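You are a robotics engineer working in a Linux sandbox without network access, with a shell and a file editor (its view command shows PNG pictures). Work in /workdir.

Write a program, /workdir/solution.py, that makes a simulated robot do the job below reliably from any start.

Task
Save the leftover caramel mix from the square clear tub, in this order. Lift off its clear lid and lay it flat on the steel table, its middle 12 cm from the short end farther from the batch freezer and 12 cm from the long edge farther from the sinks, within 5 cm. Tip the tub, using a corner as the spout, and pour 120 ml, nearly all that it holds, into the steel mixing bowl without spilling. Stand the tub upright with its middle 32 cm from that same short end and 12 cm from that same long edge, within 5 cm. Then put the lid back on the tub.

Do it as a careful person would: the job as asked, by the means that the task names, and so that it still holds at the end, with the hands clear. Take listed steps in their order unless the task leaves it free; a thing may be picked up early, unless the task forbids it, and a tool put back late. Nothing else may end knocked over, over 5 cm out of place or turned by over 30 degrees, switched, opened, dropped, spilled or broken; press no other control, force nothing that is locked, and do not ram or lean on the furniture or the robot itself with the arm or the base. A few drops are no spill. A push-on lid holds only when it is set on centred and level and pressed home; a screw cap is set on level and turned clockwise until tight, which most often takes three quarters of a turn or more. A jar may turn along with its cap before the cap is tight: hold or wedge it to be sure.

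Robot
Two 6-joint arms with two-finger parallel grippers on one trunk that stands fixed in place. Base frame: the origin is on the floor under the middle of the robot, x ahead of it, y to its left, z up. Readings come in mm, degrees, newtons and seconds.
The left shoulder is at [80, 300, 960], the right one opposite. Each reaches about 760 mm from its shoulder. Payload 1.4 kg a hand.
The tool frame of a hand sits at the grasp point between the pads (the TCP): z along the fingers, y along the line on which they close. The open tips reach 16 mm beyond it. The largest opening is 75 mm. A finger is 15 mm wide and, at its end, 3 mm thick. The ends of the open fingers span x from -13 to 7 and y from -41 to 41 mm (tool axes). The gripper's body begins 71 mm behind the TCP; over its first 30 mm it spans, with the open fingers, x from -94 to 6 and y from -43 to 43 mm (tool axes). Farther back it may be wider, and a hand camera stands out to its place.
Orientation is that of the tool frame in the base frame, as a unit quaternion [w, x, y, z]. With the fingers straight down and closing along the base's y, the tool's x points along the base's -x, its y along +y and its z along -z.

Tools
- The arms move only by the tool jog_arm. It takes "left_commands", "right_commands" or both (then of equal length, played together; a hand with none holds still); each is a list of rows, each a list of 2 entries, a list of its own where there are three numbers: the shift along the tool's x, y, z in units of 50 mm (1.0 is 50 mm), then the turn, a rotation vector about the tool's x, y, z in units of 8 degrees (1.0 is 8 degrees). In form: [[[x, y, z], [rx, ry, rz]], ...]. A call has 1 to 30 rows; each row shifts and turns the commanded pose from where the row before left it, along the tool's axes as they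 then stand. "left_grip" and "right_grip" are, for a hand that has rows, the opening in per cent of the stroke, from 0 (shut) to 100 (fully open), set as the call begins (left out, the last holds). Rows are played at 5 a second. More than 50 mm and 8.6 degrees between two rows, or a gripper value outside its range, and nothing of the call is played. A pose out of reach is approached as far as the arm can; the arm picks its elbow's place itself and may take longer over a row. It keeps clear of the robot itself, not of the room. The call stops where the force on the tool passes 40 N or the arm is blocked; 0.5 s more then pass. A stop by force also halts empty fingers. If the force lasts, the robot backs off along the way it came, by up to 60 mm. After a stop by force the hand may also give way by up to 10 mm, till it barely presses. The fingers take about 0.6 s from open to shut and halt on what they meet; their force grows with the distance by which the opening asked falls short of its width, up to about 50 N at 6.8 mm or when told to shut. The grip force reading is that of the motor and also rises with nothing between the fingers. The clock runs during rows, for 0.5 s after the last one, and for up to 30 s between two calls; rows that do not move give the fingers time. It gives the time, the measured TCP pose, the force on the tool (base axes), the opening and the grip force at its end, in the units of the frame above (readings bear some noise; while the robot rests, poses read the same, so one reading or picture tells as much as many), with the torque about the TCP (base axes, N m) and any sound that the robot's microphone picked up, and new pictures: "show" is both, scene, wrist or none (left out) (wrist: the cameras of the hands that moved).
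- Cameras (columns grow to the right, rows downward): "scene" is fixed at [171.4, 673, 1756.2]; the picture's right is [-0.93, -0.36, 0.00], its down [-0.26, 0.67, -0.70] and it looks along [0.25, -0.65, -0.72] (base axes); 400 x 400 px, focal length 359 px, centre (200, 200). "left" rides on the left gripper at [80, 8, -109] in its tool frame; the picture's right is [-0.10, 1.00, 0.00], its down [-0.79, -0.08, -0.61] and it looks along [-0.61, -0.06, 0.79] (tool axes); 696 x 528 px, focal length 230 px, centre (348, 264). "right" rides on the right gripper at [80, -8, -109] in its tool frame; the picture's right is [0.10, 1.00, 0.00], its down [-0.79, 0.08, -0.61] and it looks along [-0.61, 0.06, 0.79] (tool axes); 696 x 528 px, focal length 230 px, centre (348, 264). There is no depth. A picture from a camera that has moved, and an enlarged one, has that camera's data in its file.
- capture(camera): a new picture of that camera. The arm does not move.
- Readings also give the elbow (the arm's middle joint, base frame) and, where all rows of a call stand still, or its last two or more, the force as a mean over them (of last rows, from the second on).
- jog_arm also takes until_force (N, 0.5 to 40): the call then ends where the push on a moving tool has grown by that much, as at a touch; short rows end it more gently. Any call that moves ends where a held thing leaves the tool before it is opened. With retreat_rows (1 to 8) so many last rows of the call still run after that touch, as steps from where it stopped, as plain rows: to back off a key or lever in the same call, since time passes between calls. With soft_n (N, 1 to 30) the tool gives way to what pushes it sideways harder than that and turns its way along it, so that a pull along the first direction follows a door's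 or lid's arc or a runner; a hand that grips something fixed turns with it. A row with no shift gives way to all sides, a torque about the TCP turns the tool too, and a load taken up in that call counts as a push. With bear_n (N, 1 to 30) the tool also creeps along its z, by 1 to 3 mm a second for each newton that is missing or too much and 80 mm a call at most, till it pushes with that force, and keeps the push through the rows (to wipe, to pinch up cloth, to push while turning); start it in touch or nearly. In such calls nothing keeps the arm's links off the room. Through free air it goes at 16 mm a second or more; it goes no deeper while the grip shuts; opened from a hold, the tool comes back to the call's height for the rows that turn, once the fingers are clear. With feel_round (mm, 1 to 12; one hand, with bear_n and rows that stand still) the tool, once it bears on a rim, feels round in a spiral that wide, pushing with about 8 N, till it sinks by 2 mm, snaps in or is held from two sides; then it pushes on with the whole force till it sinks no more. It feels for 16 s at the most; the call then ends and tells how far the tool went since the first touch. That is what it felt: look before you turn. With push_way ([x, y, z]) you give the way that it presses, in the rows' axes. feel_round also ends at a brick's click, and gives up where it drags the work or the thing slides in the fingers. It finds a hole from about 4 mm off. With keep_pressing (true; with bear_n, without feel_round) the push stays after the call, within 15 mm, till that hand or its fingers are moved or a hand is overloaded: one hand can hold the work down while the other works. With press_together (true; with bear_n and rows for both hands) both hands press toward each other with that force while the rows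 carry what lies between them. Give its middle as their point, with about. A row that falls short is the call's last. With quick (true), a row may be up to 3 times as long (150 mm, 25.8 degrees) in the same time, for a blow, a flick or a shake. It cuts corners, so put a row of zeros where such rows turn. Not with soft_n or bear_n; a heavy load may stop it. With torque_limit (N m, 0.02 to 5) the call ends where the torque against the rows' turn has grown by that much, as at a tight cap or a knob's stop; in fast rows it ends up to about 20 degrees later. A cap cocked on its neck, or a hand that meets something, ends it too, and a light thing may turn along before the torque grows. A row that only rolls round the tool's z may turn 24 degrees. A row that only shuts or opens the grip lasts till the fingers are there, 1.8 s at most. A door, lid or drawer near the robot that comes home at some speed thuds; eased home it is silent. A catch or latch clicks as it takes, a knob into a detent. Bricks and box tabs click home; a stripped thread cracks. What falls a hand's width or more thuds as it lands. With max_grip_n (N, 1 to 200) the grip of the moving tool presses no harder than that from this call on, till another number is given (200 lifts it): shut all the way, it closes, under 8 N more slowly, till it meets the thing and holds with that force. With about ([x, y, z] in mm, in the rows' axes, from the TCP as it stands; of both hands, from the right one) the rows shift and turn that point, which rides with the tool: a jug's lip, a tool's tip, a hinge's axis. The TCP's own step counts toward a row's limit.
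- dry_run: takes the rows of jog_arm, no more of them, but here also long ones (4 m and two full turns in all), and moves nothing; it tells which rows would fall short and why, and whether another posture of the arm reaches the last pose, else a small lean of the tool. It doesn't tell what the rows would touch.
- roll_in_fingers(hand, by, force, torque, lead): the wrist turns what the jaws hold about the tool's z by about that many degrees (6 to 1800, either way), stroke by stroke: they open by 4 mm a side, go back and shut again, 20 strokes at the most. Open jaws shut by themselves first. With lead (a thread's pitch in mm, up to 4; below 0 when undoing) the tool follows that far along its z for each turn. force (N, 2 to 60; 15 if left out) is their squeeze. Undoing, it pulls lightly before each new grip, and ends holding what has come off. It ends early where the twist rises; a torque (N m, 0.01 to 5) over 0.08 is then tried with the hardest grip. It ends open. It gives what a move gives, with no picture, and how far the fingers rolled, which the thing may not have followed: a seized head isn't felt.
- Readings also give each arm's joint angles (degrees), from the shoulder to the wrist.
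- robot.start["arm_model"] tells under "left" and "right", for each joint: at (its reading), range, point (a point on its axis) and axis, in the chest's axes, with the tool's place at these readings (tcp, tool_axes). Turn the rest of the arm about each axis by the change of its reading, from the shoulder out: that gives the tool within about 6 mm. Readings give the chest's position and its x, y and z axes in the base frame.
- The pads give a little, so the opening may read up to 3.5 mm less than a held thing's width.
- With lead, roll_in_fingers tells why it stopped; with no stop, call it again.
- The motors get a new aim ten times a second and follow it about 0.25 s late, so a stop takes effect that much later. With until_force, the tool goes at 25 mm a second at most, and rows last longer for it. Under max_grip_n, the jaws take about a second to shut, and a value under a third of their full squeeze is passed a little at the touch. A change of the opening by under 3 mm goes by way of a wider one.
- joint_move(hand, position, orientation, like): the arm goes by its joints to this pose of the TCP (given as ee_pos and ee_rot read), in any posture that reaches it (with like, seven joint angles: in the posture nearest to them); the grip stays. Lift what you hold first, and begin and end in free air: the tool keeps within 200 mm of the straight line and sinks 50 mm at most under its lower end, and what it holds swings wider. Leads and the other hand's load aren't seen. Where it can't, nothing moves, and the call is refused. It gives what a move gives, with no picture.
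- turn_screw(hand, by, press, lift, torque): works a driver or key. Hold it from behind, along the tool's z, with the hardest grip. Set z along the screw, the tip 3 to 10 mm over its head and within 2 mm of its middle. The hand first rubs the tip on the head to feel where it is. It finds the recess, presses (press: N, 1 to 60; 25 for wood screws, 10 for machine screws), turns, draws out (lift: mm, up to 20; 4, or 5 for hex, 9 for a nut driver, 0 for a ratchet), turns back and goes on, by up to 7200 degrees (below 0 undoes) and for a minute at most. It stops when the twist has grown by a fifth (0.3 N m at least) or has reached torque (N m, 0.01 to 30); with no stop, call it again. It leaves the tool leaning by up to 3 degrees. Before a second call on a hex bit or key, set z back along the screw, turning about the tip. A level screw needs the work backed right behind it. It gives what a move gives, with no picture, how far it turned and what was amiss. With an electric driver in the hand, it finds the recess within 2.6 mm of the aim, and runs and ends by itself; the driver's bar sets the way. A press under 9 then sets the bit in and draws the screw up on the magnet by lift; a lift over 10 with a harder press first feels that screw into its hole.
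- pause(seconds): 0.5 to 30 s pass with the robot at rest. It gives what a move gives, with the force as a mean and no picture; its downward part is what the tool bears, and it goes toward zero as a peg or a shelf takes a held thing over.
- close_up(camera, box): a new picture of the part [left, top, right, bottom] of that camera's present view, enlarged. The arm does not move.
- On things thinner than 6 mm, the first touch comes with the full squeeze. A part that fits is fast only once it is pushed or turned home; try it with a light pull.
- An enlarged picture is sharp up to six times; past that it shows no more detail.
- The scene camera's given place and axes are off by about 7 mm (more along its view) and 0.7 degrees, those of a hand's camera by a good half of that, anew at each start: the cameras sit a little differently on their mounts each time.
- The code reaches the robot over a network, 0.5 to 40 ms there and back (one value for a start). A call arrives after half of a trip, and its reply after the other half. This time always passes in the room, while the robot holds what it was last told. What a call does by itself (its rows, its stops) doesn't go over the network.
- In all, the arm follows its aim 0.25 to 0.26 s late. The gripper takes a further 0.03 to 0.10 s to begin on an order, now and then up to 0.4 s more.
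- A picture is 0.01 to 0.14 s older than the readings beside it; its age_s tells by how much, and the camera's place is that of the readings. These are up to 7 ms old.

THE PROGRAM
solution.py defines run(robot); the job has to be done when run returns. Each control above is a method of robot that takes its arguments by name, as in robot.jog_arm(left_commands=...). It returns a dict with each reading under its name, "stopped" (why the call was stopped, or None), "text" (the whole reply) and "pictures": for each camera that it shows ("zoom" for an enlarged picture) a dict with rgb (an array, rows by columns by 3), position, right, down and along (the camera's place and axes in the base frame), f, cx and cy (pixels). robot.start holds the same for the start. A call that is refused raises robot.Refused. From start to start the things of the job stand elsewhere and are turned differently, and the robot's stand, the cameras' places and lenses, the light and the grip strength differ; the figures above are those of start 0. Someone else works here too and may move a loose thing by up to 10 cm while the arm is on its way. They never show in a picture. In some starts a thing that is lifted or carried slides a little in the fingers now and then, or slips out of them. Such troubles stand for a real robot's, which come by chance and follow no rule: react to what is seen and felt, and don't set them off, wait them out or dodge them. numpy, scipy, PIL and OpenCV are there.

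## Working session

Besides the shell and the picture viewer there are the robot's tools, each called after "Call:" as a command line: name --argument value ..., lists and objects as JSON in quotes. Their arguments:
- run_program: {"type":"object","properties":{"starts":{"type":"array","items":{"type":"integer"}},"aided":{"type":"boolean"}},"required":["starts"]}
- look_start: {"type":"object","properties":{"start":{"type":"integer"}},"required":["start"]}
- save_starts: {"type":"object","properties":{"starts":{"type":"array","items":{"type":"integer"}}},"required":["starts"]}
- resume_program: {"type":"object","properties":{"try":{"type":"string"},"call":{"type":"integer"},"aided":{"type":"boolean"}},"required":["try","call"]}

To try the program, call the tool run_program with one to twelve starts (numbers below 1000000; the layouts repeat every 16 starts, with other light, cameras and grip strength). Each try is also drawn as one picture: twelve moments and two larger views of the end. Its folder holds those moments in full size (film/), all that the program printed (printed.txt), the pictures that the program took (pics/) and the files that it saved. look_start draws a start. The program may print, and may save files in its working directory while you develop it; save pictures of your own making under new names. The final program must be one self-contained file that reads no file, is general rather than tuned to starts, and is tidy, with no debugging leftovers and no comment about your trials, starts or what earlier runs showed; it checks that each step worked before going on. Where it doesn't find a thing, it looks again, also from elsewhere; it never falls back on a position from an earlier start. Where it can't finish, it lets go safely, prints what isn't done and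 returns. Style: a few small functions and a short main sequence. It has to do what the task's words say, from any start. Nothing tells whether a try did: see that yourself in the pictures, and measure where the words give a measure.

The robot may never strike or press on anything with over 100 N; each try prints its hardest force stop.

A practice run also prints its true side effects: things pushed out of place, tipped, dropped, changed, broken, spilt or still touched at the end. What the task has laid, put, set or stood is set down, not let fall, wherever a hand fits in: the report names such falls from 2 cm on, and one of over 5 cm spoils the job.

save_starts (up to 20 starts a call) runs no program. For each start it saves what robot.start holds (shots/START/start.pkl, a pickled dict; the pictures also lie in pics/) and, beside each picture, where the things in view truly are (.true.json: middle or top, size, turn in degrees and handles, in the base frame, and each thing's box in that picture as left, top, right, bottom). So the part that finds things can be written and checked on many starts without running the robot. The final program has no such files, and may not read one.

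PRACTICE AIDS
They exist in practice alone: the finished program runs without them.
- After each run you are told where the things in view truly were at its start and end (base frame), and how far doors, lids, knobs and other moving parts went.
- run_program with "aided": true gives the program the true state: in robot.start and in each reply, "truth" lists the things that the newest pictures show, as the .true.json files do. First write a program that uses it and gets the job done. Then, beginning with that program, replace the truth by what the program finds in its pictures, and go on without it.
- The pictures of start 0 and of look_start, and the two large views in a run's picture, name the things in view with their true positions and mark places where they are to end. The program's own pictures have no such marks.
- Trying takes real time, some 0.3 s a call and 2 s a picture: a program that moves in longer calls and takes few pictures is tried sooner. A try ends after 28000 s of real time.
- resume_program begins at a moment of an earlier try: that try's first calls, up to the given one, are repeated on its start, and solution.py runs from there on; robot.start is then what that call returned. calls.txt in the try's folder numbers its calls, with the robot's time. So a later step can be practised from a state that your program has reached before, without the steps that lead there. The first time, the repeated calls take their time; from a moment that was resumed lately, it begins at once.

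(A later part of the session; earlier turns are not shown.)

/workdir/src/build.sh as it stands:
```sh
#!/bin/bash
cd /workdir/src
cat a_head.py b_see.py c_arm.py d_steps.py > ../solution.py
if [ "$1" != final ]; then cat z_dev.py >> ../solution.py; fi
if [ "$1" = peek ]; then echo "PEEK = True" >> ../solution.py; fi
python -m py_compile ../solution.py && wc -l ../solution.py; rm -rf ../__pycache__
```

```bash
cd /workdir; cut -c1-230 runs/017_start2/log.txt
```

```text
[  1   1.2]    l run [287.2 301.9 970. ] err [-2.5 -0.1 -3.2] rot [0.  0.6 0. ] gap 75.0 room 14
[  2   3.3]    l run [ 232.9  330.5 1000. ] err [ 2.  -0.3  5.2] rot [ 0.2 -0.4  0.4] gap 75.0 room 23
[  3   4.4]    r run [ 277.9 -375.7  970. ] err [-1.3  1.4 -3.5] rot [0.2 0.6 0. ] gap 75.2 room 15
[  4   6.6]    r run [ 232.9 -330.5 1000. ] err [ 1.3 -1.7  4.5] rot [ 0.1 -0.7 -0.2] gap 75.2 room 23
[  5   8.7]    r look_around [ 245.9 -250.2 1071.4] err [-2.9  1.5 -6. ] rot [-0.2  0.8  0.1] gap 75.2 room 23
[  7  10.1]    r look_around [ 250.5 -316.7 1150.9] err [-0.1 -1.   3.8] rot [-0.4 -1.  -0.3] gap 75.2 room 8
[  9  12.3]    r look_around [ 274.8 -149.6 1181.7] err [ 1.9 -1.1 -2.7] rot [-0.   0.6 -0. ] gap 75.2 room 10
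[ 10  12.3] FIT 0 <genexpr> BOWL 0.79 [ 543.  -233.5  888.5] h31 tilt [-0.5 -0.4] err [13.   6.5 -1. ] yaw -58.8 :: pan l [509, -10, 996] y-178 t0 | clear [509, -10, 940] y-178 t0 | steel [530, -240, 952] y-90 t0
[ 11  16.3]    r run [ 235.1 -332.6 1000.7] err [0.9 1.1 4.9] rot [-0.4 -0.5  0.4] gap 75.2 room 23
[ 12  18.5]    l look_around [ 245.9  250.2 1071.4] err [-0.8  0.  -4.9] rot [ 0.3  0.8 -0.6] gap 75.0 room 23
[ 14  19.9]    l look_around [ 250.5  316.7 1150.9] err [0.8 1.9 3.4] rot [-0.1 -1.3  0.7] gap 75.0 room 8
[ 16  22.1]    l look_around [ 274.8  149.6 1181.7] err [-3.8  1.  -3.2] rot [ 0.8  0.5 -0.8] gap 75.0 room 10
[ 17  22.1] FIT 1 <genexpr> CLOSED_TUB 0.49 [533.9 -18.  885.7] h1 tilt [-0.5 -0.6] err [24.9 -8.  -4.3] yaw -1.5 :: pan l [509, -10, 996] y-178 t0 | clear [509, -10, 940] y-178 t0 | steel [530, -240, 952] y-90 t0
[ 18  26.2]    l find [ 425.2   46.9 1136.9] err [-4.3 -0.1  2.1] rot [-0.2  0.2 -0. ] gap 75.0 room 14
[ 19  26.2] FIT 2 find CLOSED_TUB 0.59 [529.9 -17.4 888.6] h3 tilt [ 0.1 -0.6] err [20.9 -7.4 -1.4] yaw 0.7 :: pan l [509, -10, 996] y-178 t0 | clear [509, -10, 940] y-178 t0 | steel [530, -240, 952] y-90 t0
[ 20  29.3]    l carry_lid [ 464.9  -20.5 1085.6] err [ 4.8 -0.4  3.7] rot [-0.7 -0.7 -0.2] gap 64.9 room 20
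[ 21  29.3] FIT 3 confirm CLOSED_TUB 0.40 [529.3 -22.1 889.2] h3 tilt [-0.3 -1. ] err [ 20.3 -12.1  -0.8] yaw 1.2 :: pan l [509, -10, 996] y-178 t0 | clear [509, -10, 940] y-178 t0 | steel [530, -240, 952] y-90 t0
[ 22  30.7]    l carry_lid [ 529.3  -22.1 1047.2] err [-3.   1.5  1.4] rot [ 0.1 -0.   1. ] gap 64.9 room 11
[ 23  31.9]    l carry_lid [ 529.3  -22.1 1024.2] err [  1.9  -2.2 -11. ] rot [ 0.5  0.5 -0.1] gap 64.9 room 21
[ 24  33.2]    l carry_lid [529.3 -22.1 996.2] err [ 6.7 -4.8 12.5] rot [-1.6 -2.5  0.1] gap 64.9 room 30
[ 25  33.2]      true pan l [509, -10, 996] y-178 t0 | clear [509, -10, 940] y-178 t0 | steel [530, -240, 952] y-90 t0 tcp [ 536.   -26.8 1008.7]
[ 26  35.0]    l carry_lid [529.3 -22.1 996.2] err [ 7.5 -1.5 12.3] rot [-1.  -2.5  0.3] gap 17.0 room 30
[ 27  35.0]      true pan l [511, -14, 996] y-177 t0 | clear [510, -13, 940] y-177 t0 | steel [530, -240, 952] y-90 t0 tcp [ 536.8  -23.6 1008.5]
[ 28  36.3]    l carry_lid [ 529.3  -22.1 1021.2] err [ 0.4  2.  -1.7] rot [ 0.5  0.2 -0.1] gap 17.0 room 22
[ 29  37.4]    l carry_lid [ 529.3  -22.1 1046.2] err [ 0.8 -0.5 -1.4] rot [ 0.   0.3 -0.4] gap 17.0 room 12
[ 30  40.4]    l carry_lid [ 521.3  290.6 1055. ] err [ 0.3 -1.7 -5.1] rot [-0.2  1.3  0.6] gap 17.0 room 56
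[ 31  41.7]    l carry_lid [521.3 290.6 944.6] err [-0.3  0.9  8.9] rot [-0.3 -0.8 -0.1] gap 17.0 room 58
[ 32  42.8]    l carry_lid [521.3 290.6 922.6] err [ 0.1 -0.4 -0.5] rot [ 0.1 -0.3 -0. ] gap 17.0 room 55
[ 33  44.2]    l carry_lid [521.3 290.6 899.6] err [ 7.7  1.  17.5] rot [ 0.5 -2.9  0.1] gap 17.0 room 52
[ 34  44.2]      true pan l [495, 301, 904] y-180 t4 | clear [509, -13, 940] y-177 t0 | steel [530, -240, 952] y-90 t0 tcp [528.9 291.6 917. ]
[ 35  45.9]    l let_go [521.3 290.6 899.6] err [5.4 1.  9.7] rot [ 0.2 -2.1  0. ] gap 49.9 room 52
[ 36  45.9]      true pan l [496, 301, 899] y-180 t0 | clear [509, -13, 940] y-177 t0 | steel [530, -240, 952] y-90 t0 tcp [526.6 291.6 909.3]
[ 37  47.3]    l let_go [526.6 291.6 939.3] err [ -2.6   0.5 -16.1] rot [-0.   1.9  0. ] gap 49.9 room 56
[ 38  48.6]    l let_go [526.6 291.6 974.3] err [ 0.6 -1.7  0.6] rot [-0.1  0.1 -0.2] gap 49.9 room 61
[ 39  50.7]    l find [ 420.4  286.  1100.5] err [-0.7  2.2  0.2] rot [ 0.1 -0.4  0.1] gap 49.9 room 12
[ 40  50.7] FIT 4 find LID 0.71 [522.1 293.  884. ] h-0 tilt [0.1 0.4] err [26.1 -8.  -6. ] yaw -0.0 :: pan l [496, 301, 899] y-180 t0 | clear [509, -13, 940] y-177 t0 | steel [530, -240, 952] y-90 t0
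[ 41  53.6]    l run [ 258.1  326.7 1007.9] err [ 0.4 -2.8  7.2] rot [ 0.  -0.5  0.1] gap 49.9 room 23
[ 42  56.5]    r find [ 415.1 -244.2 1175.9] err [ 1.8 -4.2 -1.4] rot [-0.1 -0.1 -0.1] gap 75.2 room 12
[ 43  56.5] FIT 5 find BOWL 0.75 [ 543.2 -239.9  886.4] h40 tilt [ 0.3 -1.4] err [13.2  0.1 -3.1] yaw -49.6 :: pan l [496, 301, 899] y-180 t0 | clear [509, -13, 940] y-177 t0 | steel [530, -240, 952] y-90 t0
[ 44  59.2]    r find [ 415.5  -77.2 1134. ] err [-4.6 -1.3  3.7] rot [ 0.2 -0.1 -0.4] gap 75.2 room 22
[ 45  59.2] FIT 6 find TUB 0.69 [512.7 -10.3 891.4] h4 tilt [ 0.2 -0.1] err [3.7 2.7 1.4] yaw 0.7 :: pan l [496, 301, 899] y-180 t0 | clear [509, -13, 940] y-177 t0 | steel [530, -240, 952] y-90 t0
[ 46  63.5]    r run [ 235.1 -332.6 1000.7] err [ 5.7 -0.9  2.8] rot [0.  0.1 0.3] gap 75.2 room 23
[ 47  66.6]    l find [ 403.5   56.6 1134.7] err [ 0.8  5.2 -0.7] rot [-0.1 -0.1 -0.3] gap 49.9 room 16
[ 48  66.6] FIT 7 find TUB 0.65 [530.9 -22.3 886.3] h2 tilt [-0.  -0.2] err [21.9 -9.3 -3.7] yaw -0.6 :: pan l [496, 301, 899] y-180 t0 | clear [509, -13, 940] y-177 t0 | steel [530, -240, 952] y-90 t0
[ 49  69.9]    l take_tub [ 454.4   80.1 1059.3] err [ 1.1 -1.9 -4.8] rot [ 0.7  1.1 -0.6] gap 41.9 room 64
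[ 50  69.9] FIT 8 confirm TUB 0.48 [533.5 -22.4 888.4] h3 tilt [-0.8 -0.7] err [24.5 -9.4 -1.6] yaw -0.1 :: pan l [496, 301, 899] y-180 t0 | clear [509, -13, 940] y-177 t0 | steel [530, -240, 952] y-90 t0
[ 51  71.3]    l take_tub [ 536.7   73.3 1038.7] err [-4.8  2.1  2.3] rot [-0.3 -0.1  0.8] gap 41.9 room 62
[ 52  72.4]    l take_tub [ 537.3   62.3 1014. ] err [ 4.3 -0.8  9.8] rot [-0.3 -1.1 -0.2] gap 41.9 room 65
[ 53  74.1]    l take_tub [538.3  42.  968.3] err [1.4 0.8 0.9] rot [-0.2 -0.3 -0.2] gap 41.9 room 70
[ 54  74.9]    l take_tub [538.5  38.8 961. ] err [0.7 0.4 2.1] rot [-0.3 -0.5 -0.2] gap 41.9 room 70
[ 55  74.9]      true pan l [496, 301, 899] y-180 t0 | clear [509, -13, 940] y-177 t0 | steel [530, -240, 952] y-90 t0 tcp [539.2  39.1 963.1]
[ 56  76.4]    l take_tub [538.5  38.8 961. ] err [1.1 0.7 2.3] rot [-0.  -0.7 -0.2] gap 15.1 room 70
[ 57  76.4]      true pan l [496, 301, 899] y-180 t0 | clear [510, -12, 941] y-176 t1 | steel [530, -240, 952] y-90 t0 tcp [539.6  39.4 963.4]
[ 58  78.6]    l slide_tub [536.3  98.8 961. ] err [  2.6 -10.    2. ] rot [-1.3 -0.9 -0.6] gap 15.1 room 66
[ 59  78.6]      true pan l [496, 301, 899] y-180 t0 | clear [506, 33, 942] y-177 t2 | steel [530, -240, 952] y-90 t0 tcp [538.9  88.8 963. ]
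[ 60  80.1]    l let_go [536.3  98.8 961. ] err [ 3.2 -7.1  1. ] rot [-1.2 -0.7 -0.3] gap 42.2 room 66
[ 61  80.1]      true pan l [496, 301, 899] y-180 t0 | clear [506, 32, 940] y-177 t0 | steel [530, -240, 952] y-90 t0 tcp [539.5  91.7 962. ]
[ 62  81.5]    l let_go [539.  103.9 989.4] err [ -5.8   3.5 -17.4] rot [1.3 1.8 0. ] gap 42.2 room 70
[ 63  82.8]    l let_go [ 538.4  118.1 1021.4] err [2.1 2.5 3.1] rot [ 0.2 -0.3  0.7] gap 42.2 room 71
[ 64  84.2]    l slide_tub [ 454.4  140.1 1061.5] err [ 2.6  1.2 10.8] rot [-0.4 -1.4 -0.7] gap 42.2 room 64
[ 65  87.1]    l run [ 258.1  326.7 1007.9] err [-1.6  1.1 -0.3] rot [0.5 0.5 0.9] gap 42.2 room 23
[ 66  89.8]    r find [ 414.3 -248.2 1173.7] err [-1.6  0.7 -1.7] rot [ 0.1 -0.1  0.3] gap 75.2 room 13
[ 67  89.8] FIT 9 find BOWL 0.75 [ 543.3 -239.7  885.9] h-44 tilt [ 0.1 -1.4] err [13.3  0.3 -3.6] yaw 45.8 :: pan l [496, 301, 899] y-180 t0 | clear [505, 36, 940] y-175 t0 | steel [530, -240, 952] y-90 t0
[ 68  92.4]    r find [ 421.7  -31.2 1133.5] err [-1.5 -2.   2.8] rot [ 0.1  0.2 -0.4] gap 75.2 room 19
[ 69  92.4] FIT 10 find TUB 0.67 [508.   38.9 892.5] h5 tilt [0.3 0.2] err [3.  2.9 2.5] yaw 0.1 :: pan l [496, 301, 899] y-180 t0 | clear [505, 36, 940] y-175 t0 | steel [530, -240, 952] y-90 t0
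[ 70  95.4]    r take_tub [ 445.8  -72.7 1065.6] err [ 0.9  4.2 -4.9] rot [-0.6  0.6  0.7] gap 42.2 room 69
[ 71  95.4] FIT 11 confirm TUB 0.50 [510.5  34.2 894. ] h4 tilt [ 0.5 -0.2] err [ 5.5 -1.8  4. ] yaw -1.0 :: pan l [496, 301, 899] y-180 t0 | clear [505, 36, 940] y-175 t0 | steel [530, -240, 952] y-90 t0
[ 72  96.9]    r take_tub [ 525.2  -60.3 1044.2] err [-4.4 -4.6  1.7] rot [-0.1  0.1 -0.5] gap 42.2 room 62
[ 73  98.0]    r take_tub [ 524.4  -49.4 1019.6] err [4.1 1.  8.5] rot [ 0.6 -1.3  0.1] gap 42.2 room 66
[ 74  99.8]    r take_tub [523.  -29.1 973.9] err [ 0.7 -0.1  2.1] rot [ 0.3 -0.2 -0.1] gap 42.2 room 71
[ 75 100.6]    r take_tub [522.7 -25.8 966.6] err [ 0.5  0.2 -0.7] rot [ 0.2 -0.  -0.2] gap 42.2 room 72
[ 76 100.6]      true pan l [496, 301, 899] y-180 t0 | clear [505, 36, 940] y-175 t0 | steel [530, -240, 952] y-90 t0 tcp [523.3 -25.7 965.9]
[ 77 102.2]    r take_tub [522.7 -25.8 966.6] err [ 0.9 -0.7 -1. ] rot [-0.2 -0.1 -0.2] gap 15.4 room 72
[ 78 102.2]      true pan l [496, 301, 899] y-180 t0 | clear [505, 36, 941] y-175 t1 | steel [530, -240, 952] y-90 t0 tcp [523.7 -26.6 965.6]
[ 79 103.1]    r pour [522.7 -25.8 986.6] err [ -1.3  -2.4 -18.3] rot [-1.4  1.4 -0.1] gap 15.4 room 69
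[ 80 104.0]    r pour [ 522.7  -25.8 1006.6] err [ -8.6  -7.4 -30.3] rot [-3.4  4.5 -0. ] gap 15.4 room 65
[ 81 105.2]    r pour [ 522.7  -25.8 1036.6] err [-4.7 -3.3 -8.6] rot [-1.6  1.4  0. ] gap 15.4 room 60
[ 82 106.3]    r pour [ 522.7  -25.8 1066.6] err [-0.9  0.2 -1.8] rot [-0.3  0.   0.3] gap 15.4 room 53
[ 83 107.6]    r pour [ 522.7  -25.8 1111.6] err [-3.2 -2.9 14. ] rot [ 0.6 -1.3  0.3] gap 15.4 room 40
[ 84 111.6]    r pour [ 474.7 -192.5 1126.5] err [ 4.4 -3.1  3.6] rot [-1.6 -1.1 -1.3] gap 15.0 room 40
[ 85 112.7]    r pour [ 475.2 -193.6 1124.4] err [ 2.1 -0.9  3.2] rot [-0.3 -0.7 -0.2] gap 15.0 room 40
[ 86 112.7] FIT 12 pour BOWL 0.78 [ 540.2 -240.3  888.1] h-44 tilt [-0.3  1.2] err [10.2 -0.3 -1.4] yaw 45.8 :: pan l [496, 301, 899] y-180 t0 | clear [484, -129, 1147] y170 t45 | steel [530, -240, 952] y-90 t0
[ 87 115.2]    r pour [ 476.8 -197.  1118.6] err [ 0.4 -2.   1.1] rot [-0.2 -0.2 -0.7] gap 15.0 room 41
[ 88 117.1]    r pour [ 479.1 -201.9 1110.6] err [1.6 0.3 1.3] rot [-0.5 -0.5 -0.4] gap 15.0 room 43
[ 89 119.2]    r pour [ 481.9 -208.  1102.2] err [ 3.1 -0.8  3.5] rot [ 0.5 -1.  -0. ] gap 15.0 room 40
[ 90 120.8]    r pour [ 483.9 -212.2 1106.3] err [ 0.2  1.2 -1.1] rot [-0.2 -0.1  0.1] gap 15.0 room 35
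[ 91 122.1]    r pour [ 485.3 -215.2 1108.7] err [-0.8 -1.   3.4] rot [ 0.5 -0.1 -0.2] gap 15.0 room 32
[ 94 132.6]    r pour [ 475.4 -194.1 1126.4] err [ -3.9   4.8 -13.3] rot [1.1 3.6 2. ] gap 14.9 room 48
[ 95 134.7]    r stand_tub [ 504.6   30.7 1111.6] err [-5.5  4.9  3.3] rot [1.  0.3 1.7] gap 14.9 room 15
[ 96 135.9]    r stand_tub [ 504.6   30.7 1026.6] err [  1.6   4.3 -10.3] rot [-0.9  0.9  0.2] gap 15.0 room 44
[ 97 137.2]    r stand_tub [504.6  30.7 994.6] err [-1.4 -2.   1.8] rot [-0.1 -0.2 -0.1] gap 15.0 room 48
[ 98 139.3]    r stand_tub [504.6  30.7 950.6] err [ 2.4  1.7 22.2] rot [ 1.8 -2.1 -0.1] gap 15.0 room 48
[ 99 139.3]      true pan l [496, 301, 899] y-180 t0 | clear [516, 99, 948] y159 t6 | steel [530, -240, 952] y-90 t0 tcp [507.   32.4 972.8]
[100 140.9]    r let_go [504.6  30.7 950.6] err [ 9.6  7.5 31. ] rot [ 4.7 -4.4 -0.7] gap 42.1 room 48
[101 140.9]      true pan l [496, 301, 899] y-180 t0 | clear [516, 100, 940] y160 t0 | steel [530, -240, 952] y-90 t0 tcp [514.2  38.2 981.6]
[102 142.2]    r let_go [ 510.1   26.7 1009. ] err [ 0.7  0.3 -5.6] rot [ 0.1 -0.1 -0.4] gap 42.1 room 49
[103 143.6]    r let_go [ 505.2   13.3 1041. ] err [ 0.4 -0.2  0.4] rot [ 0.2 -0.2 -0.7] gap 42.1 room 49
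[104 144.9]    r stand_tub [ 414.1   16.  1067.1] err [ 2.3 -2.2  0.3] rot [0.4 0.4 0.6] gap 42.1 room 43
[105 148.6]    r run [ 235.1 -332.6 1000.7] err [ 2.3 -0.7  5.9] rot [-0.6 -0.6 -0.7] gap 42.1 room 23
[106 151.8]    l find [ 414.2  130.8 1145.1] err [-3.4 -0.   0.4] rot [-0.1  0.3 -0.7] gap 42.2 room 6
[107 151.8] FIT 13 find TUB 0.43 [539.8  90.5 885.3] h-20 tilt [-0.2 -1.3] err [23.8 -9.5 -4.7] yaw -0.3 :: pan l [496, 301, 899] y-180 t0 | clear [516, 100, 940] y160 t0 | steel [530, -240, 952] y-90 t0
[108 154.7]    l find [ 428.7  287.9 1095.9] err [ 0.4  0.5 -5.4] rot [0.3 1.1 0.2] gap 42.2 room 13
[109 154.7] FIT 14 find LID 0.71 [522.9 294.5 883.9] h0 tilt [0.  0.2] err [26.9 -6.5 -6.1] yaw 0.2 :: pan l [496, 301, 899] y-180 t0 | clear [516, 100, 940] y160 t0 | steel [530, -240, 952] y-90 t0
[110 156.8]    l carry_lid [457.9 294.3 983.9] err [ 1.2 -3.2  3.6] rot [-0.1 -0.2 -0.3] gap 65.3 room 60
[111 156.8] FIT 15 confirm LID 0.55 [524.  292.9 886.4] h0 tilt [ 0.2 -0.5] err [28.  -8.1 -3.6] yaw 0.5 :: pan l [496, 301, 899] y-180 t0 | clear [516, 100, 940] y160 t0 | steel [530, -240, 952] y-90 t0
[112 158.2]    l carry_lid [524.  292.9 947.4] err [-7.2  2.3 -0.5] rot [ 0.   0.3 -0.1] gap 65.3 room 66
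[113 159.3]    l carry_lid [524.  292.9 924.4] err [6.5 1.3 8.7] rot [ 0.  -1.3 -0.1] gap 65.3 room 66
[114 160.6]    l carry_lid [524.  292.9 896.4] err [11.5  0.9 13.4] rot [-0.1 -2.8  0.2] gap 65.3 room 62
[115 160.6]      true pan l [497, 300, 899] y-180 t0 | clear [516, 100, 940] y160 t0 | steel [530, -240, 952] y-90 t0 tcp [535.5 293.9 909.7]
[116 162.4]    l carry_lid [524.  292.9 896.4] err [11.6  0.6 13.4] rot [-0.2 -2.7  0.1] gap 17.4 room 62
[117 162.4]      true pan l [497, 303, 899] y-179 t0 | clear [516, 100, 940] y160 t0 | steel [530, -240, 952] y-90 t0 tcp [535.6 293.6 909.8]
[118 163.7]    l carry_lid [524.  292.9 921.4] err [ 3.6  0.2 -8.7] rot [-0.1 -0.2  0.1] gap 17.4 room 65
[119 164.8]    l carry_lid [524.  292.9 946.4] err [-5.8  1.  -6.4] rot [-0.   1.6  0.2] gap 17.4 room 67
[120 167.7]    l carry_lid [ 550.6   86.5 1055. ] err [-5.4  0.7 11. ] rot [-0.3 -0.8 -0.3] gap 17.4 room 28
[121 168.4]    l carry_lid [ 550.6   86.5 1038.3] err [ 0.7 -0.2  4.5] rot [ 0.  -0.1 -0.2] gap 17.4 room 33
[122 169.5]    l carry_lid [ 550.6   86.5 1016.3] err [ 3.3 -1.9 -4.4] rot [-0.  -0.2 -0.1] gap 17.4 room 40
[123 170.9]    l carry_lid [550.6  86.5 993.3] err [ 6.8 -4.1 14.2] rot [-1.3 -2.7  0.1] gap 17.4 room 45
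[124 170.9]      true pan l [525, 97, 996] y160 t0 | clear [523, 97, 940] y160 t0 | steel [530, -240, 952] y-90 t0 tcp [ 557.5   82.4 1007.6]
[125 172.4]    l seat_lid [550.6  86.5 993.3] err [ 6.9 -3.9 14.1] rot [-1.1 -2.8  0.2] gap 25.3 room 45
[126 172.4]      true pan l [525, 97, 996] y160 t0 | clear [523, 97, 940] y160 t0 | steel [530, -240, 952] y-90 t0 tcp [ 557.6   82.6 1007.5]
[127 177.4]    l seat_lid [550.6  86.5 989.3] err [13.1 -4.  18.2] rot [-2.  -4.1  0.6] gap 25.3 room 46
[128 177.4]      true pan l [521, 100, 996] y160 t0 | clear [520, 102, 940] y160 t0 | steel [530, -240, 952] y-90 t0 tcp [ 563.8   82.5 1007.6]
[129 178.9]    l let_go [550.6  86.5 989.3] err [12.6 -4.2 18.1] rot [-1.9 -4.1  0.7] gap 50.0 room 46
[130 178.9]      true pan l [521, 100, 996] y160 t0 | clear [520, 102, 940] y160 t0 | steel [530, -240, 952] y-90 t0 tcp [ 563.3   82.3 1007.4]
[131 180.3]    l let_go [ 563.3   82.3 1037.4] err [-10.7   5.  -14.1] rot [1.3 3.  0. ] gap 50.0 room 38
[132 181.6]    l let_go [ 563.3   82.3 1072.4] err [-0.4 -0.1 -0. ] rot [0.1 0.2 0.1] gap 50.0 room 27
[133 183.7]    l find [ 419.9  135.7 1136.5] err [ 4.6 -0.5 -2.6] rot [0.2 0.1 0.2] gap 50.0 room 17
[134 183.7] FIT 16 find CLOSED_TUB 0.46 [542.4  90.8 886.2] h-20 tilt [ 0.3 -0.2] err [ 22.4 -11.2  -3.8] yaw -0.2 :: pan l [521, 100, 996] y160 t0 | clear [520, 102, 940] y160 t0 | steel [530, -240, 952] y-90 t0
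[135 187.6]    l run [ 258.1  326.7 1007.9] err [-1.1 -2.1  1.8] rot [0.  0.1 0. ] gap 50.0 room 23
```

View /workdir/runs/017_start2/film.png

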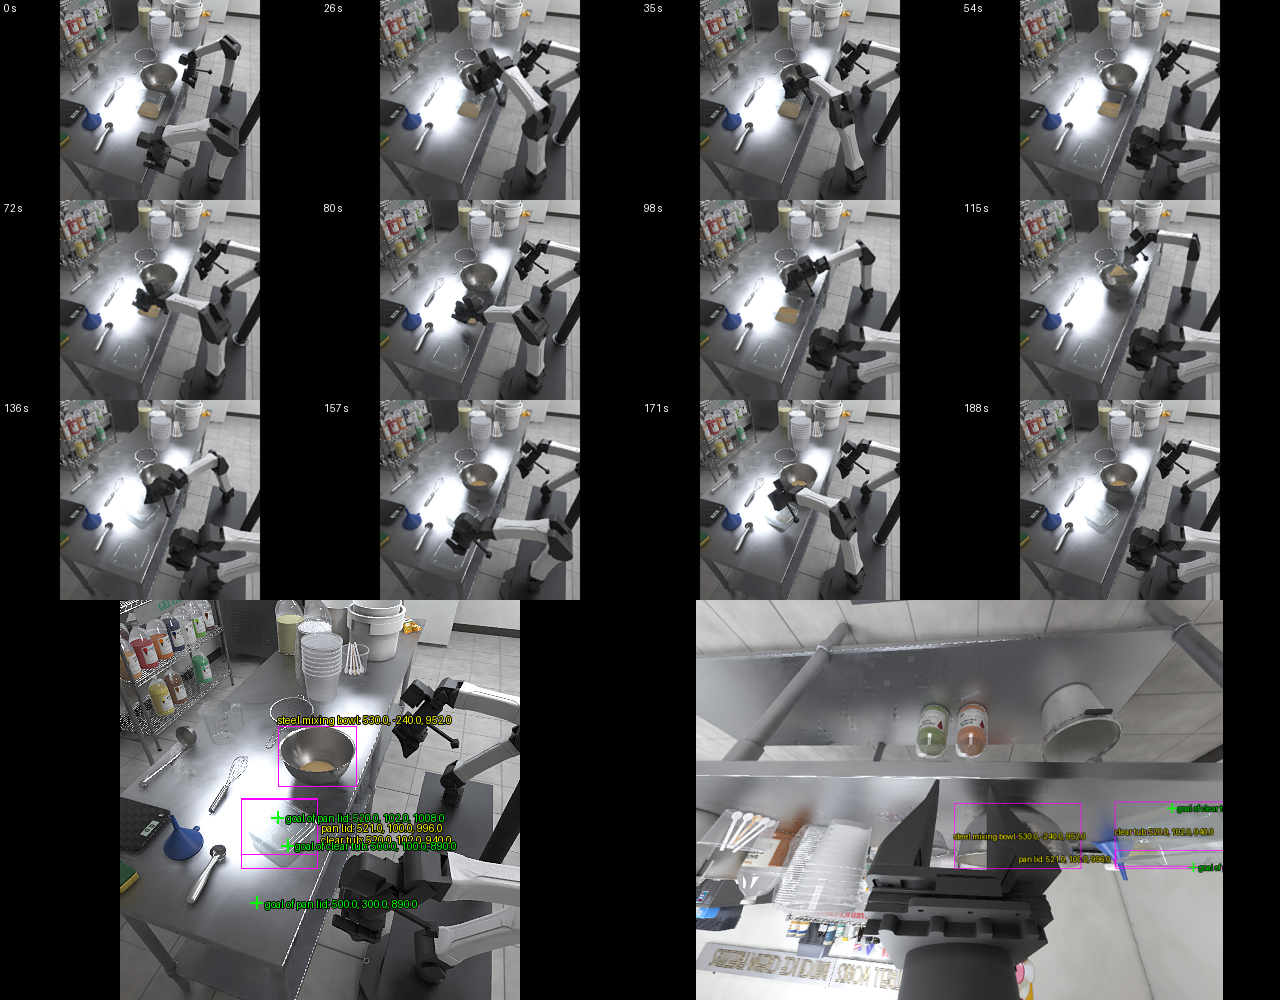

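```bash
cd /workdir && cat build.sh && cat src/a_head.py && cat src/b_see.py
```

```text
cat: build.sh: No such file or directory
```

```bash
cd /workdir && cat src/c_arm.py && cat src/d_steps.py
```

```text
# ---------------------------------------------------------------- arms

LOW = np.array([-140, -88, 30, -88, -88, -118.0])       # base, shoulder, elbow, wrist pitch, yaw, roll
HIGH = np.array([140, 118, 175, 88, 88, 118.0])
LINKS = np.array([264, 252.3, 74])
ELBOW_ZERO = 13.75
WRIST = np.array([-43.7, 0, -166.3])                    # from the TCP, in tool axes
PARK = [10, -35, 125, 65, 0, 0]                         # of the left arm; the right one mirrors it
LOOKOUTS = [[-15, -40, 115, 65, 0, 0], [5, -30, 90, 80, 0, 0], [-35, -15, 75, 78, 0, 0]]


class Arm:
    """One arm with its camera. It learns how far its wrist is from the readings and its joints from their aims."""

    def __init__(self, robot, side):
        self.robot, self.side, self.sign = robot, side, 1 if side == 'left' else -1
        self.shoulder = np.array([60, 300 * self.sign, 960.0])
        self.offset = np.zeros(6)
        self.picked = None
        self.read(robot.start)
        self.command = self.reading
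        self.settle()
        self.eye = View(robot.start['pictures'][side]).carry(self.reading, (np.zeros(3), np.eye(3)))

    def pose(self, q):
        slopes = np.radians(np.cumsum(q[1:4]) - [0, ELBOW_ZERO, 0])
        R = turn('z', q[0]) @ turn('y', sum(q[1:4])) @ turn('x', q[4]) @ turn('z', q[5])
        wrist = turn('z', q[0]) @ [20 + LINKS @ np.sin(slopes), 0, LINKS @ np.cos(slopes)]
        return self.shoulder + wrist - R @ WRIST, R

    def joints(self, p, R):
        """The joint angles for a pose; beyond the arm's length the elbow reads straight."""
        w = p + R @ WRIST - self.shoulder
        base = np.degrees(np.arctan2(w[1], w[0]))
        M = turn('z', -base) @ R
        slope = np.arctan2(M[0, 2], M[2, 2]) % (2 * np.pi)
        (a, b, c), r, h = LINKS, np.hypot(w[0], w[1]) - 20, w[2]
        r, h = r - c * np.sin(slope), h - c * np.cos(slope)
        bend = np.arccos(np.clip((r * r + h * h - a * a - b * b) / (2 * a * b), -1, 1))
        shoulder = np.degrees(np.arctan2(r, h) - np.arctan2(b * np.sin(bend), a + b * np.cos(bend)))
        elbow = np.degrees(bend) + ELBOW_ZERO
        yaw, roll = np.degrees([-np.arcsin(np.clip(M[1, 2], -1, 1)), np.arctan2(M[1, 0], M[1, 1])])
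        return np.array([base, shoulder, elbow, np.degrees(slope) - shoulder - elbow, yaw, roll])

    def room(self, *poses):
        """How far the joints stay from their limits at these poses."""
        q = np.array([self.joints(*pose) for pose in poses]) - self.offset
        return min((q - LOW).min(), (HIGH - q).min())

    def read(self, reply):
        w, x, y, z = reply[self.side + '_ee_rot']
        self.reading = np.array(reply[self.side + '_ee_pos'], float), Rotation.from_quat([x, y, z, w]).as_matrix()
        self.p, self.R = self.pose(self.joints(*self.reading) + self.offset)
        self.gap = reply[self.side + '_finger_gap']

    def settle(self):
        """Takes where the hand has come to rest as its aim."""
        self.aim = self.p, self.R
        self.lag = self.joints(*self.command) - self.joints(*self.aim)

    def follow(self, poses, step=30, turn_step=6, learn=1.0, slack=np.inf, opening=None, rest=0):
        """Moves in straight lines through the poses. Pass learn=0 where the hand touches something."""
        way = [self.aim]
        for goal in poses:
            way += between(way[-1], goal, step, turn_step)
        if poses and self.room(*way[1:]) < min(-2, self.room(way[0]) - 0.5):
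            raise Trouble(f'the {self.side} hand cannot reach {way[-1][0].round()}')
        rows, command = [], self.command
        for aim in way[1:]:
            q = np.clip(self.joints(*aim) + self.lag, LOW + [0, 1, -8, 1, 1, 1], HIGH - 1)
            for p, R in between(command, self.pose(q), 48, 8):
                rows.append([(command[1].T @ (p - command[0]) / 50).tolist(), (rotvec(command[1].T @ R) / 8).tolist()])
                command = p, R
        rows += [[[0, 0, 0], [0, 0, 0]]] * rest
        grip = {} if opening is None else {self.side + '_grip': opening / 0.75}
        for i in range(0, len(rows), 30):
            reply = self.robot.jog_arm(**{self.side + '_commands': rows[i:i + 30]}, **grip)
            self.read(reply)
            if reply['stopped'] or 'out of reach' in reply['text']:
                self.command = self.reading
                self.settle()
                raise Trouble(f"the {self.side} arm stopped: {reply['stopped'] or 'out of reach'}")
        self.aim, self.command = way[-1], command
        if self.p[2] - self.aim[0][2] > slack:
            raise Trouble(f'the {self.side} hand met something on its way down')
        self.lag += learn * (self.joints(*command) - self.joints(self.p, self.R) - self.lag)

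    def move(self, p, R=None, **how):
        self.follow([(p, self.aim[1] if R is None else R)], **how)

    def shift(self, by, **how):
        self.move(self.aim[0] + by, **how)

    def swing(self, p, R, **how):
        """Goes to a pose by turning the joints evenly."""
        a, b = self.joints(*self.aim), self.joints(p, R)
        self.follow([self.pose(a + (b - a) * k / 4) for k in range(1, 5)], **how)

    def posture(self, q):
        self.swing(*self.pose(np.multiply(q, [self.sign, 1, 1, 1, 1, 1]) + self.offset))

    def grip(self, opening):
        self.follow([], opening=opening, rest=4, learn=0)

    def view(self, points=None):
        """A picture from the hand's camera, enlarged around the points if there are any."""
        if points is None:
            picture = self.robot.capture(camera=self.side)['pictures'][self.side]
        else:
            u = self.eye.project((points - self.p) @ self.R).ravel()
            size = np.array(self.eye.rgb.shape[1::-1])
            low, high = np.clip([[u.real.min(), u.imag.min()], [u.real.max(), u.imag.max()]], 0, size)
            half = size / 2 * np.clip(((high - low) / size).max(), 0.2, 1)
            middle = np.clip((low + high) / 2, half, size - half)
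            box = np.r_[middle - half, middle + half].round().astype(int).tolist()
            picture = self.robot.close_up(camera=self.side, box=box)['pictures']['zoom']
        return View(picture).carry(self.reading, (self.p, self.R))

    def look_around(self):
        """Takes wide pictures, and finds the wrist's offsets at which the room's lines in them come out square."""
        shots = []
        for q in LOOKOUTS:
            self.posture(q)
            view = self.view()
            shots.append((view, self.p, self.R, self.joints(self.p, self.R), *view.lines()))

        def squareness(changes, tolerance):
            total = 0
            for _, _, R, q, normals, length in shots:
                wrists = Rotation.from_euler('YXZ', np.atleast_2d(changes) + [sum(q[1:4]), *q[4:]], degrees=True)
                askew = np.abs(turn('z', q[0]) @ wrists.as_matrix() @ (normals @ R).T).min(1)
                total += (length.clip(0, 150) / (1 + askew ** 2 / (tolerance ** 2 + (0.35 / length) ** 2))).sum(1)
            return total

        grid = np.array(list(itertools.product(np.arange(-10.5, 11, 1.5), repeat=3)))
        change = grid[squareness(grid, 0.018).argmax()]
        for size in (0.5, 0.15):
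            change = change + (grid * size / 7)[squareness(change + grid * size / 7, 0.007).argmax()]
        change = np.r_[0, 0, 0, change]
        self.offset = self.offset + change
        self.p, self.R = self.pose(self.joints(*self.reading) + self.offset)
        self.settle()
        return [view.carry((p, R), self.pose(q + change)) for view, p, R, q, _, _ in shots]


# ---------------------------------------------------------------- finding things

def viewpoint(arm, target, distance, aside):
    """The steepest pose within reach from which the camera sees a point at that distance."""
    azimuth = np.degrees(np.arctan2(*(target - arm.shoulder)[1::-1])) + aside
    for down in range(55, 10, -5):
        R = hand(azimuth, 81 - down)
        p = target - turn('z', azimuth) @ turn('y', down) @ [distance, 0, 0] - R @ arm.eye.position
        if arm.room((p, R)) > 5:
            break
    return p, R


def find(arm, model, near):
    """The upright pose of a thing; it looks from other places until it sees it well and in the middle."""
    for distance, aside in ((340, 0), (350, 15), (350, -15), (430, 0), (340, 0)):
        arm.swing(*viewpoint(arm, near + model.mean((0, 1)) * 0.8, distance, aside))
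        view = arm.view(near + model * [1.5, 1.5, 1])
        match, p, R = view.fit(model, view.search(model, near, 140))
        if match > 0.36:
            if apart(p, near) < 45:
                return upright(model, p, R)
            near = np.r_[p[:2], near[2]]
    raise Trouble('a thing was not found')


def confirm(arm, model, thing):
    """A close look just before a grasp; it corrects the pose, or tells that the thing has gone."""
    p, R = thing
    view = arm.view(p + model * 1.2 @ R.T)
    match, p, R = view.fit(model, [(p + R @ d, R) for d in ([0, 0, 0], [6, 0, 0], [-6, 0, 0], [0, 6, 0], [0, -6, 0])])
    if match < 0.25:
        raise Trouble('a thing is no longer where it was seen')
    return upright(model, p, R)


# ---------------------------------------------------------------- the lid

def lid_grasp(arm, lid, goal):
    """How to hold the handle so that both places are within reach: lean, and angle to the handle."""
    def poses(thing, azimuth, lean):
        R = hand(azimuth, lean)
        return [(thing[0] + UP * 13, R), (np.r_[thing[0][:2], TABLE + 165], R)]

    options = [(lean + 1.2 * abs(skew), lean, skew) for lean in range(45, 72, 2) for skew in range(-35, 36, 5)
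               if arm.room(*poses(lid, heading(lid[1], -25) + skew, lean), *poses(goal, heading(goal[1], -25), lean)) > 4]
    if not options:
        raise Trouble('the lid is out of reach')
    return min(options)[1:]


def carry_lid(arm, model, thing, goal):
    """Takes the lid by its handle and sets it down at the goal, where the hand still holds it."""
    def lid_of(thing):
        return thing[0] + (SEAT if model is CLOSED_TUB else 0), thing[1]

    lean, skew = lid_grasp(arm, lid_of(thing), goal)
    azimuth = heading(thing[1], -25) + skew
    arm.move(lid_of(thing)[0] + turn('z', azimuth) @ [-65, 0, 100], hand(azimuth, lean), opening=65)
    p, R = lid_of(confirm(arm, model, thing))
    azimuth = heading(R, azimuth) + skew
    handle = p + UP * 16
    arm.move(handle + UP * 45, hand(azimuth, lean))
    arm.move(handle + UP * 22, step=8, learn=0.5)
    arm.move(handle - UP * 6, step=8, learn=0, slack=22)
    arm.grip(0)
    if not 12 < arm.gap < 24:
        raise Trouble("the lid's handle was missed")
    arm.picked = arm.aim
    ahead = (turn('z', -azimuth) @ (arm.p - handle))[0]
    arm.shift(UP * 25, step=8)
    arm.shift(UP * 25, step=10)
    R = hand(heading(goal[1], -25), lean)
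    p = goal[0] + turn('z', heading(goal[1], -25)) @ [ahead, 0, 16]
    arm.follow([(np.r_[arm.aim[0][:2], TABLE + 165], arm.aim[1]), (np.r_[p[:2], TABLE + 165], R)])
    arm.move(p + UP * 40)
    arm.move(p + UP * 18, step=8, learn=0.7)
    arm.move(p - UP * 5, step=6, learn=0)


def let_go(arm, opening, way=UP):
    """Opens the fingers and draws the hand clear."""
    arm.grip(opening)
    arm.picked = None
    arm.settle()
    arm.shift(way * 30, step=8)
    arm.shift(way * 35, step=10)


def seat_lid(arm):
    """Bears lightly on the lid with loose fingers and circles, so that it drops into the rim."""
    arm.grip(25)
    p, R = arm.aim[0] - UP * 4, arm.aim[1]
    radii = np.r_[np.linspace(8, 18, 10), np.linspace(18, 8, 10)]
    circle = [p + turn('z', 40 * k) @ [r, 0, 0] for k, r in enumerate(radii)]
    arm.follow([(at, R) for at in [p, *circle, p]], learn=0)


# ---------------------------------------------------------------- the tub

class Pinch:
    """A hold on the tub's side wall. The hand is rolled outward so that rim and wall wedge between the pads."""
    KINDS = ((55, 30, 8, 24), (60, 26, 8, 27), (48, 36, 5, 20), (64, 21, 10, 29))       # lean, depth, along, roll

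    def __init__(self, sign, quarter, kind):
        lean, depth, along, roll = kind
        self.quarter, self.half = quarter, np.array((81, 88) if quarter % 2 else (88, 81))
        self.rolled = turn('x', -sign * roll)
        self.p = np.array([along, sign * (self.half[1] - 8), 100]) - self.rolled @ UP * depth
        self.R = self.rolled @ hand(0, lean)

    def frame(self, tub):
        """The tub's pose with x along the held wall."""
        return tub[0], turn('z', heading(tub[1]) + 90 * self.quarter)

    def at(self, frame, back=0, out=0):
        """The hand's pose on the tub, or drawn back and out from it."""
        return frame[0] + frame[1] @ (self.p + self.rolled @ [-back, 0, out]), frame[1] @ self.R

    def pouring(self, bowl, toward, tilt):
        """The hand's pose with the wall's far corner tipped over the bowl, the tub just clear of its rim."""
        T = turn('z', toward) @ turn('y', tilt) @ turn('z', 45)
        spout = np.r_[(self.half - 14) * [1, -1], 100]
        corners = np.array([[60, -57, 0], [60, 57, 0], [-60, -57, 0], [80, -77, 100]])
        height = 155 - ((corners - spout) @ T.T)[:, 2].min()
        return self.at((bowl + turn('z', toward) @ [-15, 0, height] - T @ spout, T))


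def pinches(arm):
    return [Pinch(arm.sign, quarter, kind) for kind in Pinch.KINDS for quarter in (0, 1, -1)]


def pinch_room(arm, pinch, frame):
    return arm.room(pinch.at(frame), pinch.at(frame, 0, 65), pinch.at(frame, 80, 110))


def clear_of_bowl(pinch, frame, bowl):
    """Whether the hand's body stays off the bowl's rim."""
    return apart(frame[0] + frame[1] @ [-22, -54 - pinch.half[1], 0], bowl) > 145


def plan_pour(arm, tub, bowl):
    """A pinch and a direction with which the tub can be taken and poured, or None."""
    best, plan = 3, None
    for pinch in pinches(arm):
        frame = pinch.frame(tub)
        room = pinch_room(arm, pinch, frame)
        if room > best and clear_of_bowl(pinch, frame, bowl):
            turning, toward = max((arm.room(*(pinch.pouring(bowl, toward, t) for t in (10, 45, POUR_TILT + 5))), toward)
                                  for toward in range(-110, -45, 5))
            if min(room, turning, 10) > best:
                best, plan = min(room, turning, 10), (pinch, toward)
    return plan


def take_tub(arm, pinch, tub):
    arm.move(*pinch.at(pinch.frame(tub), 80, 110), opening=42)
    frame = pinch.frame(tub)
    tub = confirm(arm, TUB, tub)
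    frame = tub[0], turn('z', heading(tub[1] @ turn('z', 90 * pinch.quarter), heading(frame[1])))
    arm.move(*pinch.at(frame, 0, 85))
    arm.move(*pinch.at(frame, 0, 58), step=10, learn=0.7)
    arm.move(*pinch.at(frame, 0, 8), step=10, learn=0.7, slack=16)
    arm.move(*pinch.at(frame), step=10, learn=0, slack=16)
    arm.grip(0)
    if not 10 < arm.gap < 22:
        raise Trouble("the tub's wall was missed")
    arm.picked = arm.aim
    return frame


def raised(arm, pose, by):
    """The pose lifted, and drawn back as far as the arm's reach asks."""
    for back in range(0, 200, 10):
        high = pose[0] + [-back, 0, by], pose[1]
        if arm.room(high) > 3:
            break
    return high


def slide_tub(arm, tub, goal):
    """Slides the tub over the table to a pose."""
    angle = heading(goal[1], heading(tub[1])) - heading(tub[1])

    def there(pinch):
        return goal[0], turn('z', angle) @ pinch.frame(tub)[1]

    pinch = max(pinches(arm), key=lambda c: min(pinch_room(arm, c, c.frame(tub)), pinch_room(arm, c, there(c)), 10))
    frame = take_tub(arm, pinch, tub)
    end = np.r_[goal[0][:2], frame[0][2]], there(pinch)[1]
    arm.move(*pinch.at(end), step=8, turn_step=3, learn=0)
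    let_go(arm, 42, end[1] @ pinch.rolled @ UP)
    arm.move(*pinch.at(end, 80, 110))


def pour(arm, pinch, toward, bowl):
    start = arm.aim
    for height in (20, 40, 70, 100, 145):
        arm.move(*raised(arm, start, height), step=12)
    arm.follow([pinch.pouring(bowl, toward, tilt) for tilt in (10, 25, 40)], step=20, turn_step=4)
    arm.move(*pinch.pouring(bowl, toward, 45), turn_step=2)
    view = arm.view(bowl + BOWL * [1.8, 1.8, 1])
    match, seen, _ = view.fit(BOWL, view.search(BOWL, bowl, 140))
    for tilt in (55, 65, 75, 81, POUR_TILT):
        arm.follow([pinch.pouring(bowl, toward, t) for t in (tilt - 3, tilt)], step=10, turn_step=1.5)
    arm.robot.pause(seconds=6)
    arm.view()
    arm.follow([pinch.pouring(bowl, toward, tilt) for tilt in (70, 45, 20, 10)], step=20, turn_step=5)


def stand_tub(arm, pinch, goal):
    """Stands the held tub as near to the goal as the arm reaches, turned so that the other hand can put the lid on."""
    inward = (arm.shoulder - goal) * [1, 1, 0] / apart(arm.shoulder, goal)
    for short in range(0, 200, 10):
        frames = [(goal + inward * short, turn('z', azimuth)) for azimuth in range(-40, 75, 5)]
        options = [(abs(heading(f[1] @ turn('z', 90 * pinch.quarter), -20) + 20) - 2 * min(room, 15), k)
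                   for k, f in enumerate(frames) for room in [pinch_room(arm, pinch, f)] if room > 4]
        if options:
            break
    frame = frames[min(options)[1]]
    p, R = pinch.at(frame)
    arm.move(*raised(arm, (p, R), 145))
    arm.move(*raised(arm, (p, R), 60))
    arm.move(p + UP * 28, R, step=10)
    arm.move(p - UP * 16, R, step=6, learn=0)
    let_go(arm, 42, frame[1] @ pinch.rolled @ UP)
    arm.move(*pinch.at(frame, 80, 110))
    return frame[0]


# ---------------------------------------------------------------- the job

def first_sight(views, model, near):
    return max((view.fit(model, view.search(model, near, 220)) for view in views), key=lambda f: f[0])[1]


def run(robot):
    left, right = Arm(robot, 'left'), Arm(robot, 'right')
    for arm in (left, right):
        arm.move(np.r_[arm.p[0] - 15, arm.p[1], max(arm.p[2], TABLE + 80)])
        arm.posture(PARK)
    bowl = first_sight(right.look_around()[1:2], BOWL, np.array([520, -280, TABLE]))
    right.posture(PARK)
    views = left.look_around()
    tub = find(left, CLOSED_TUB, first_sight(views[2:], CLOSED_TUB, np.array([520, 20, TABLE])))
    corner = table_corner(views, tub[0])

    carry_lid(left, CLOSED_TUB, tub, (corner + LID_PLACE, np.eye(3)))
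    let_go(left, 50)
    lid = find(left, LID, corner + LID_PLACE)
    left.posture(PARK)

    for _ in range(3):
        bowl = find(right, BOWL, bowl)[0]
        tub = find(right, TUB, np.r_[tub[0][:2], bowl[2]])
        plan = plan_pour(right, tub, bowl)
        if plan:
            break
        right.posture(PARK)
        shifts = sorted(itertools.product(range(-40, 41, 20), range(0, 101, 20), [0]), key=np.linalg.norm)
        shift = next(s for s in shifts if tub[0][0] + s[0] > corner[0] + 75 and plan_pour(right, (tub[0] + s, tub[1]), bowl + [0, 15, 0]))
        tub = find(left, TUB, np.r_[tub[0][:2], corner[2]])
        slide_tub(left, tub, (tub[0] + shift, tub[1]))
        tub = tub[0] + shift, tub[1]
        left.posture(PARK)
    pinch, toward = plan
    frame = take_tub(right, pinch, tub)
    pour(right, pinch, toward, np.r_[bowl[:2], frame[0][2]])
    at = stand_tub(right, pinch, np.r_[(corner + TUB_PLACE)[:2], frame[0][2]])
    right.posture(PARK)

    for _ in range(3):
        tub = find(left, TUB, np.r_[at[:2], corner[2]])
        if apart(tub[0], corner + TUB_PLACE) < 25 and -55 < heading(tub[1], -20) < 15:
            break
        at = corner + TUB_PLACE
        slide_tub(left, tub, (at, turn('z', -15)))
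    lid = find(left, LID, lid[0])
    carry_lid(left, LID, lid, (tub[0] + SEAT, tub[1]))
    seat_lid(left)
    let_go(left, 50)
    find(left, CLOSED_TUB, tub[0])
    left.posture(PARK)
```

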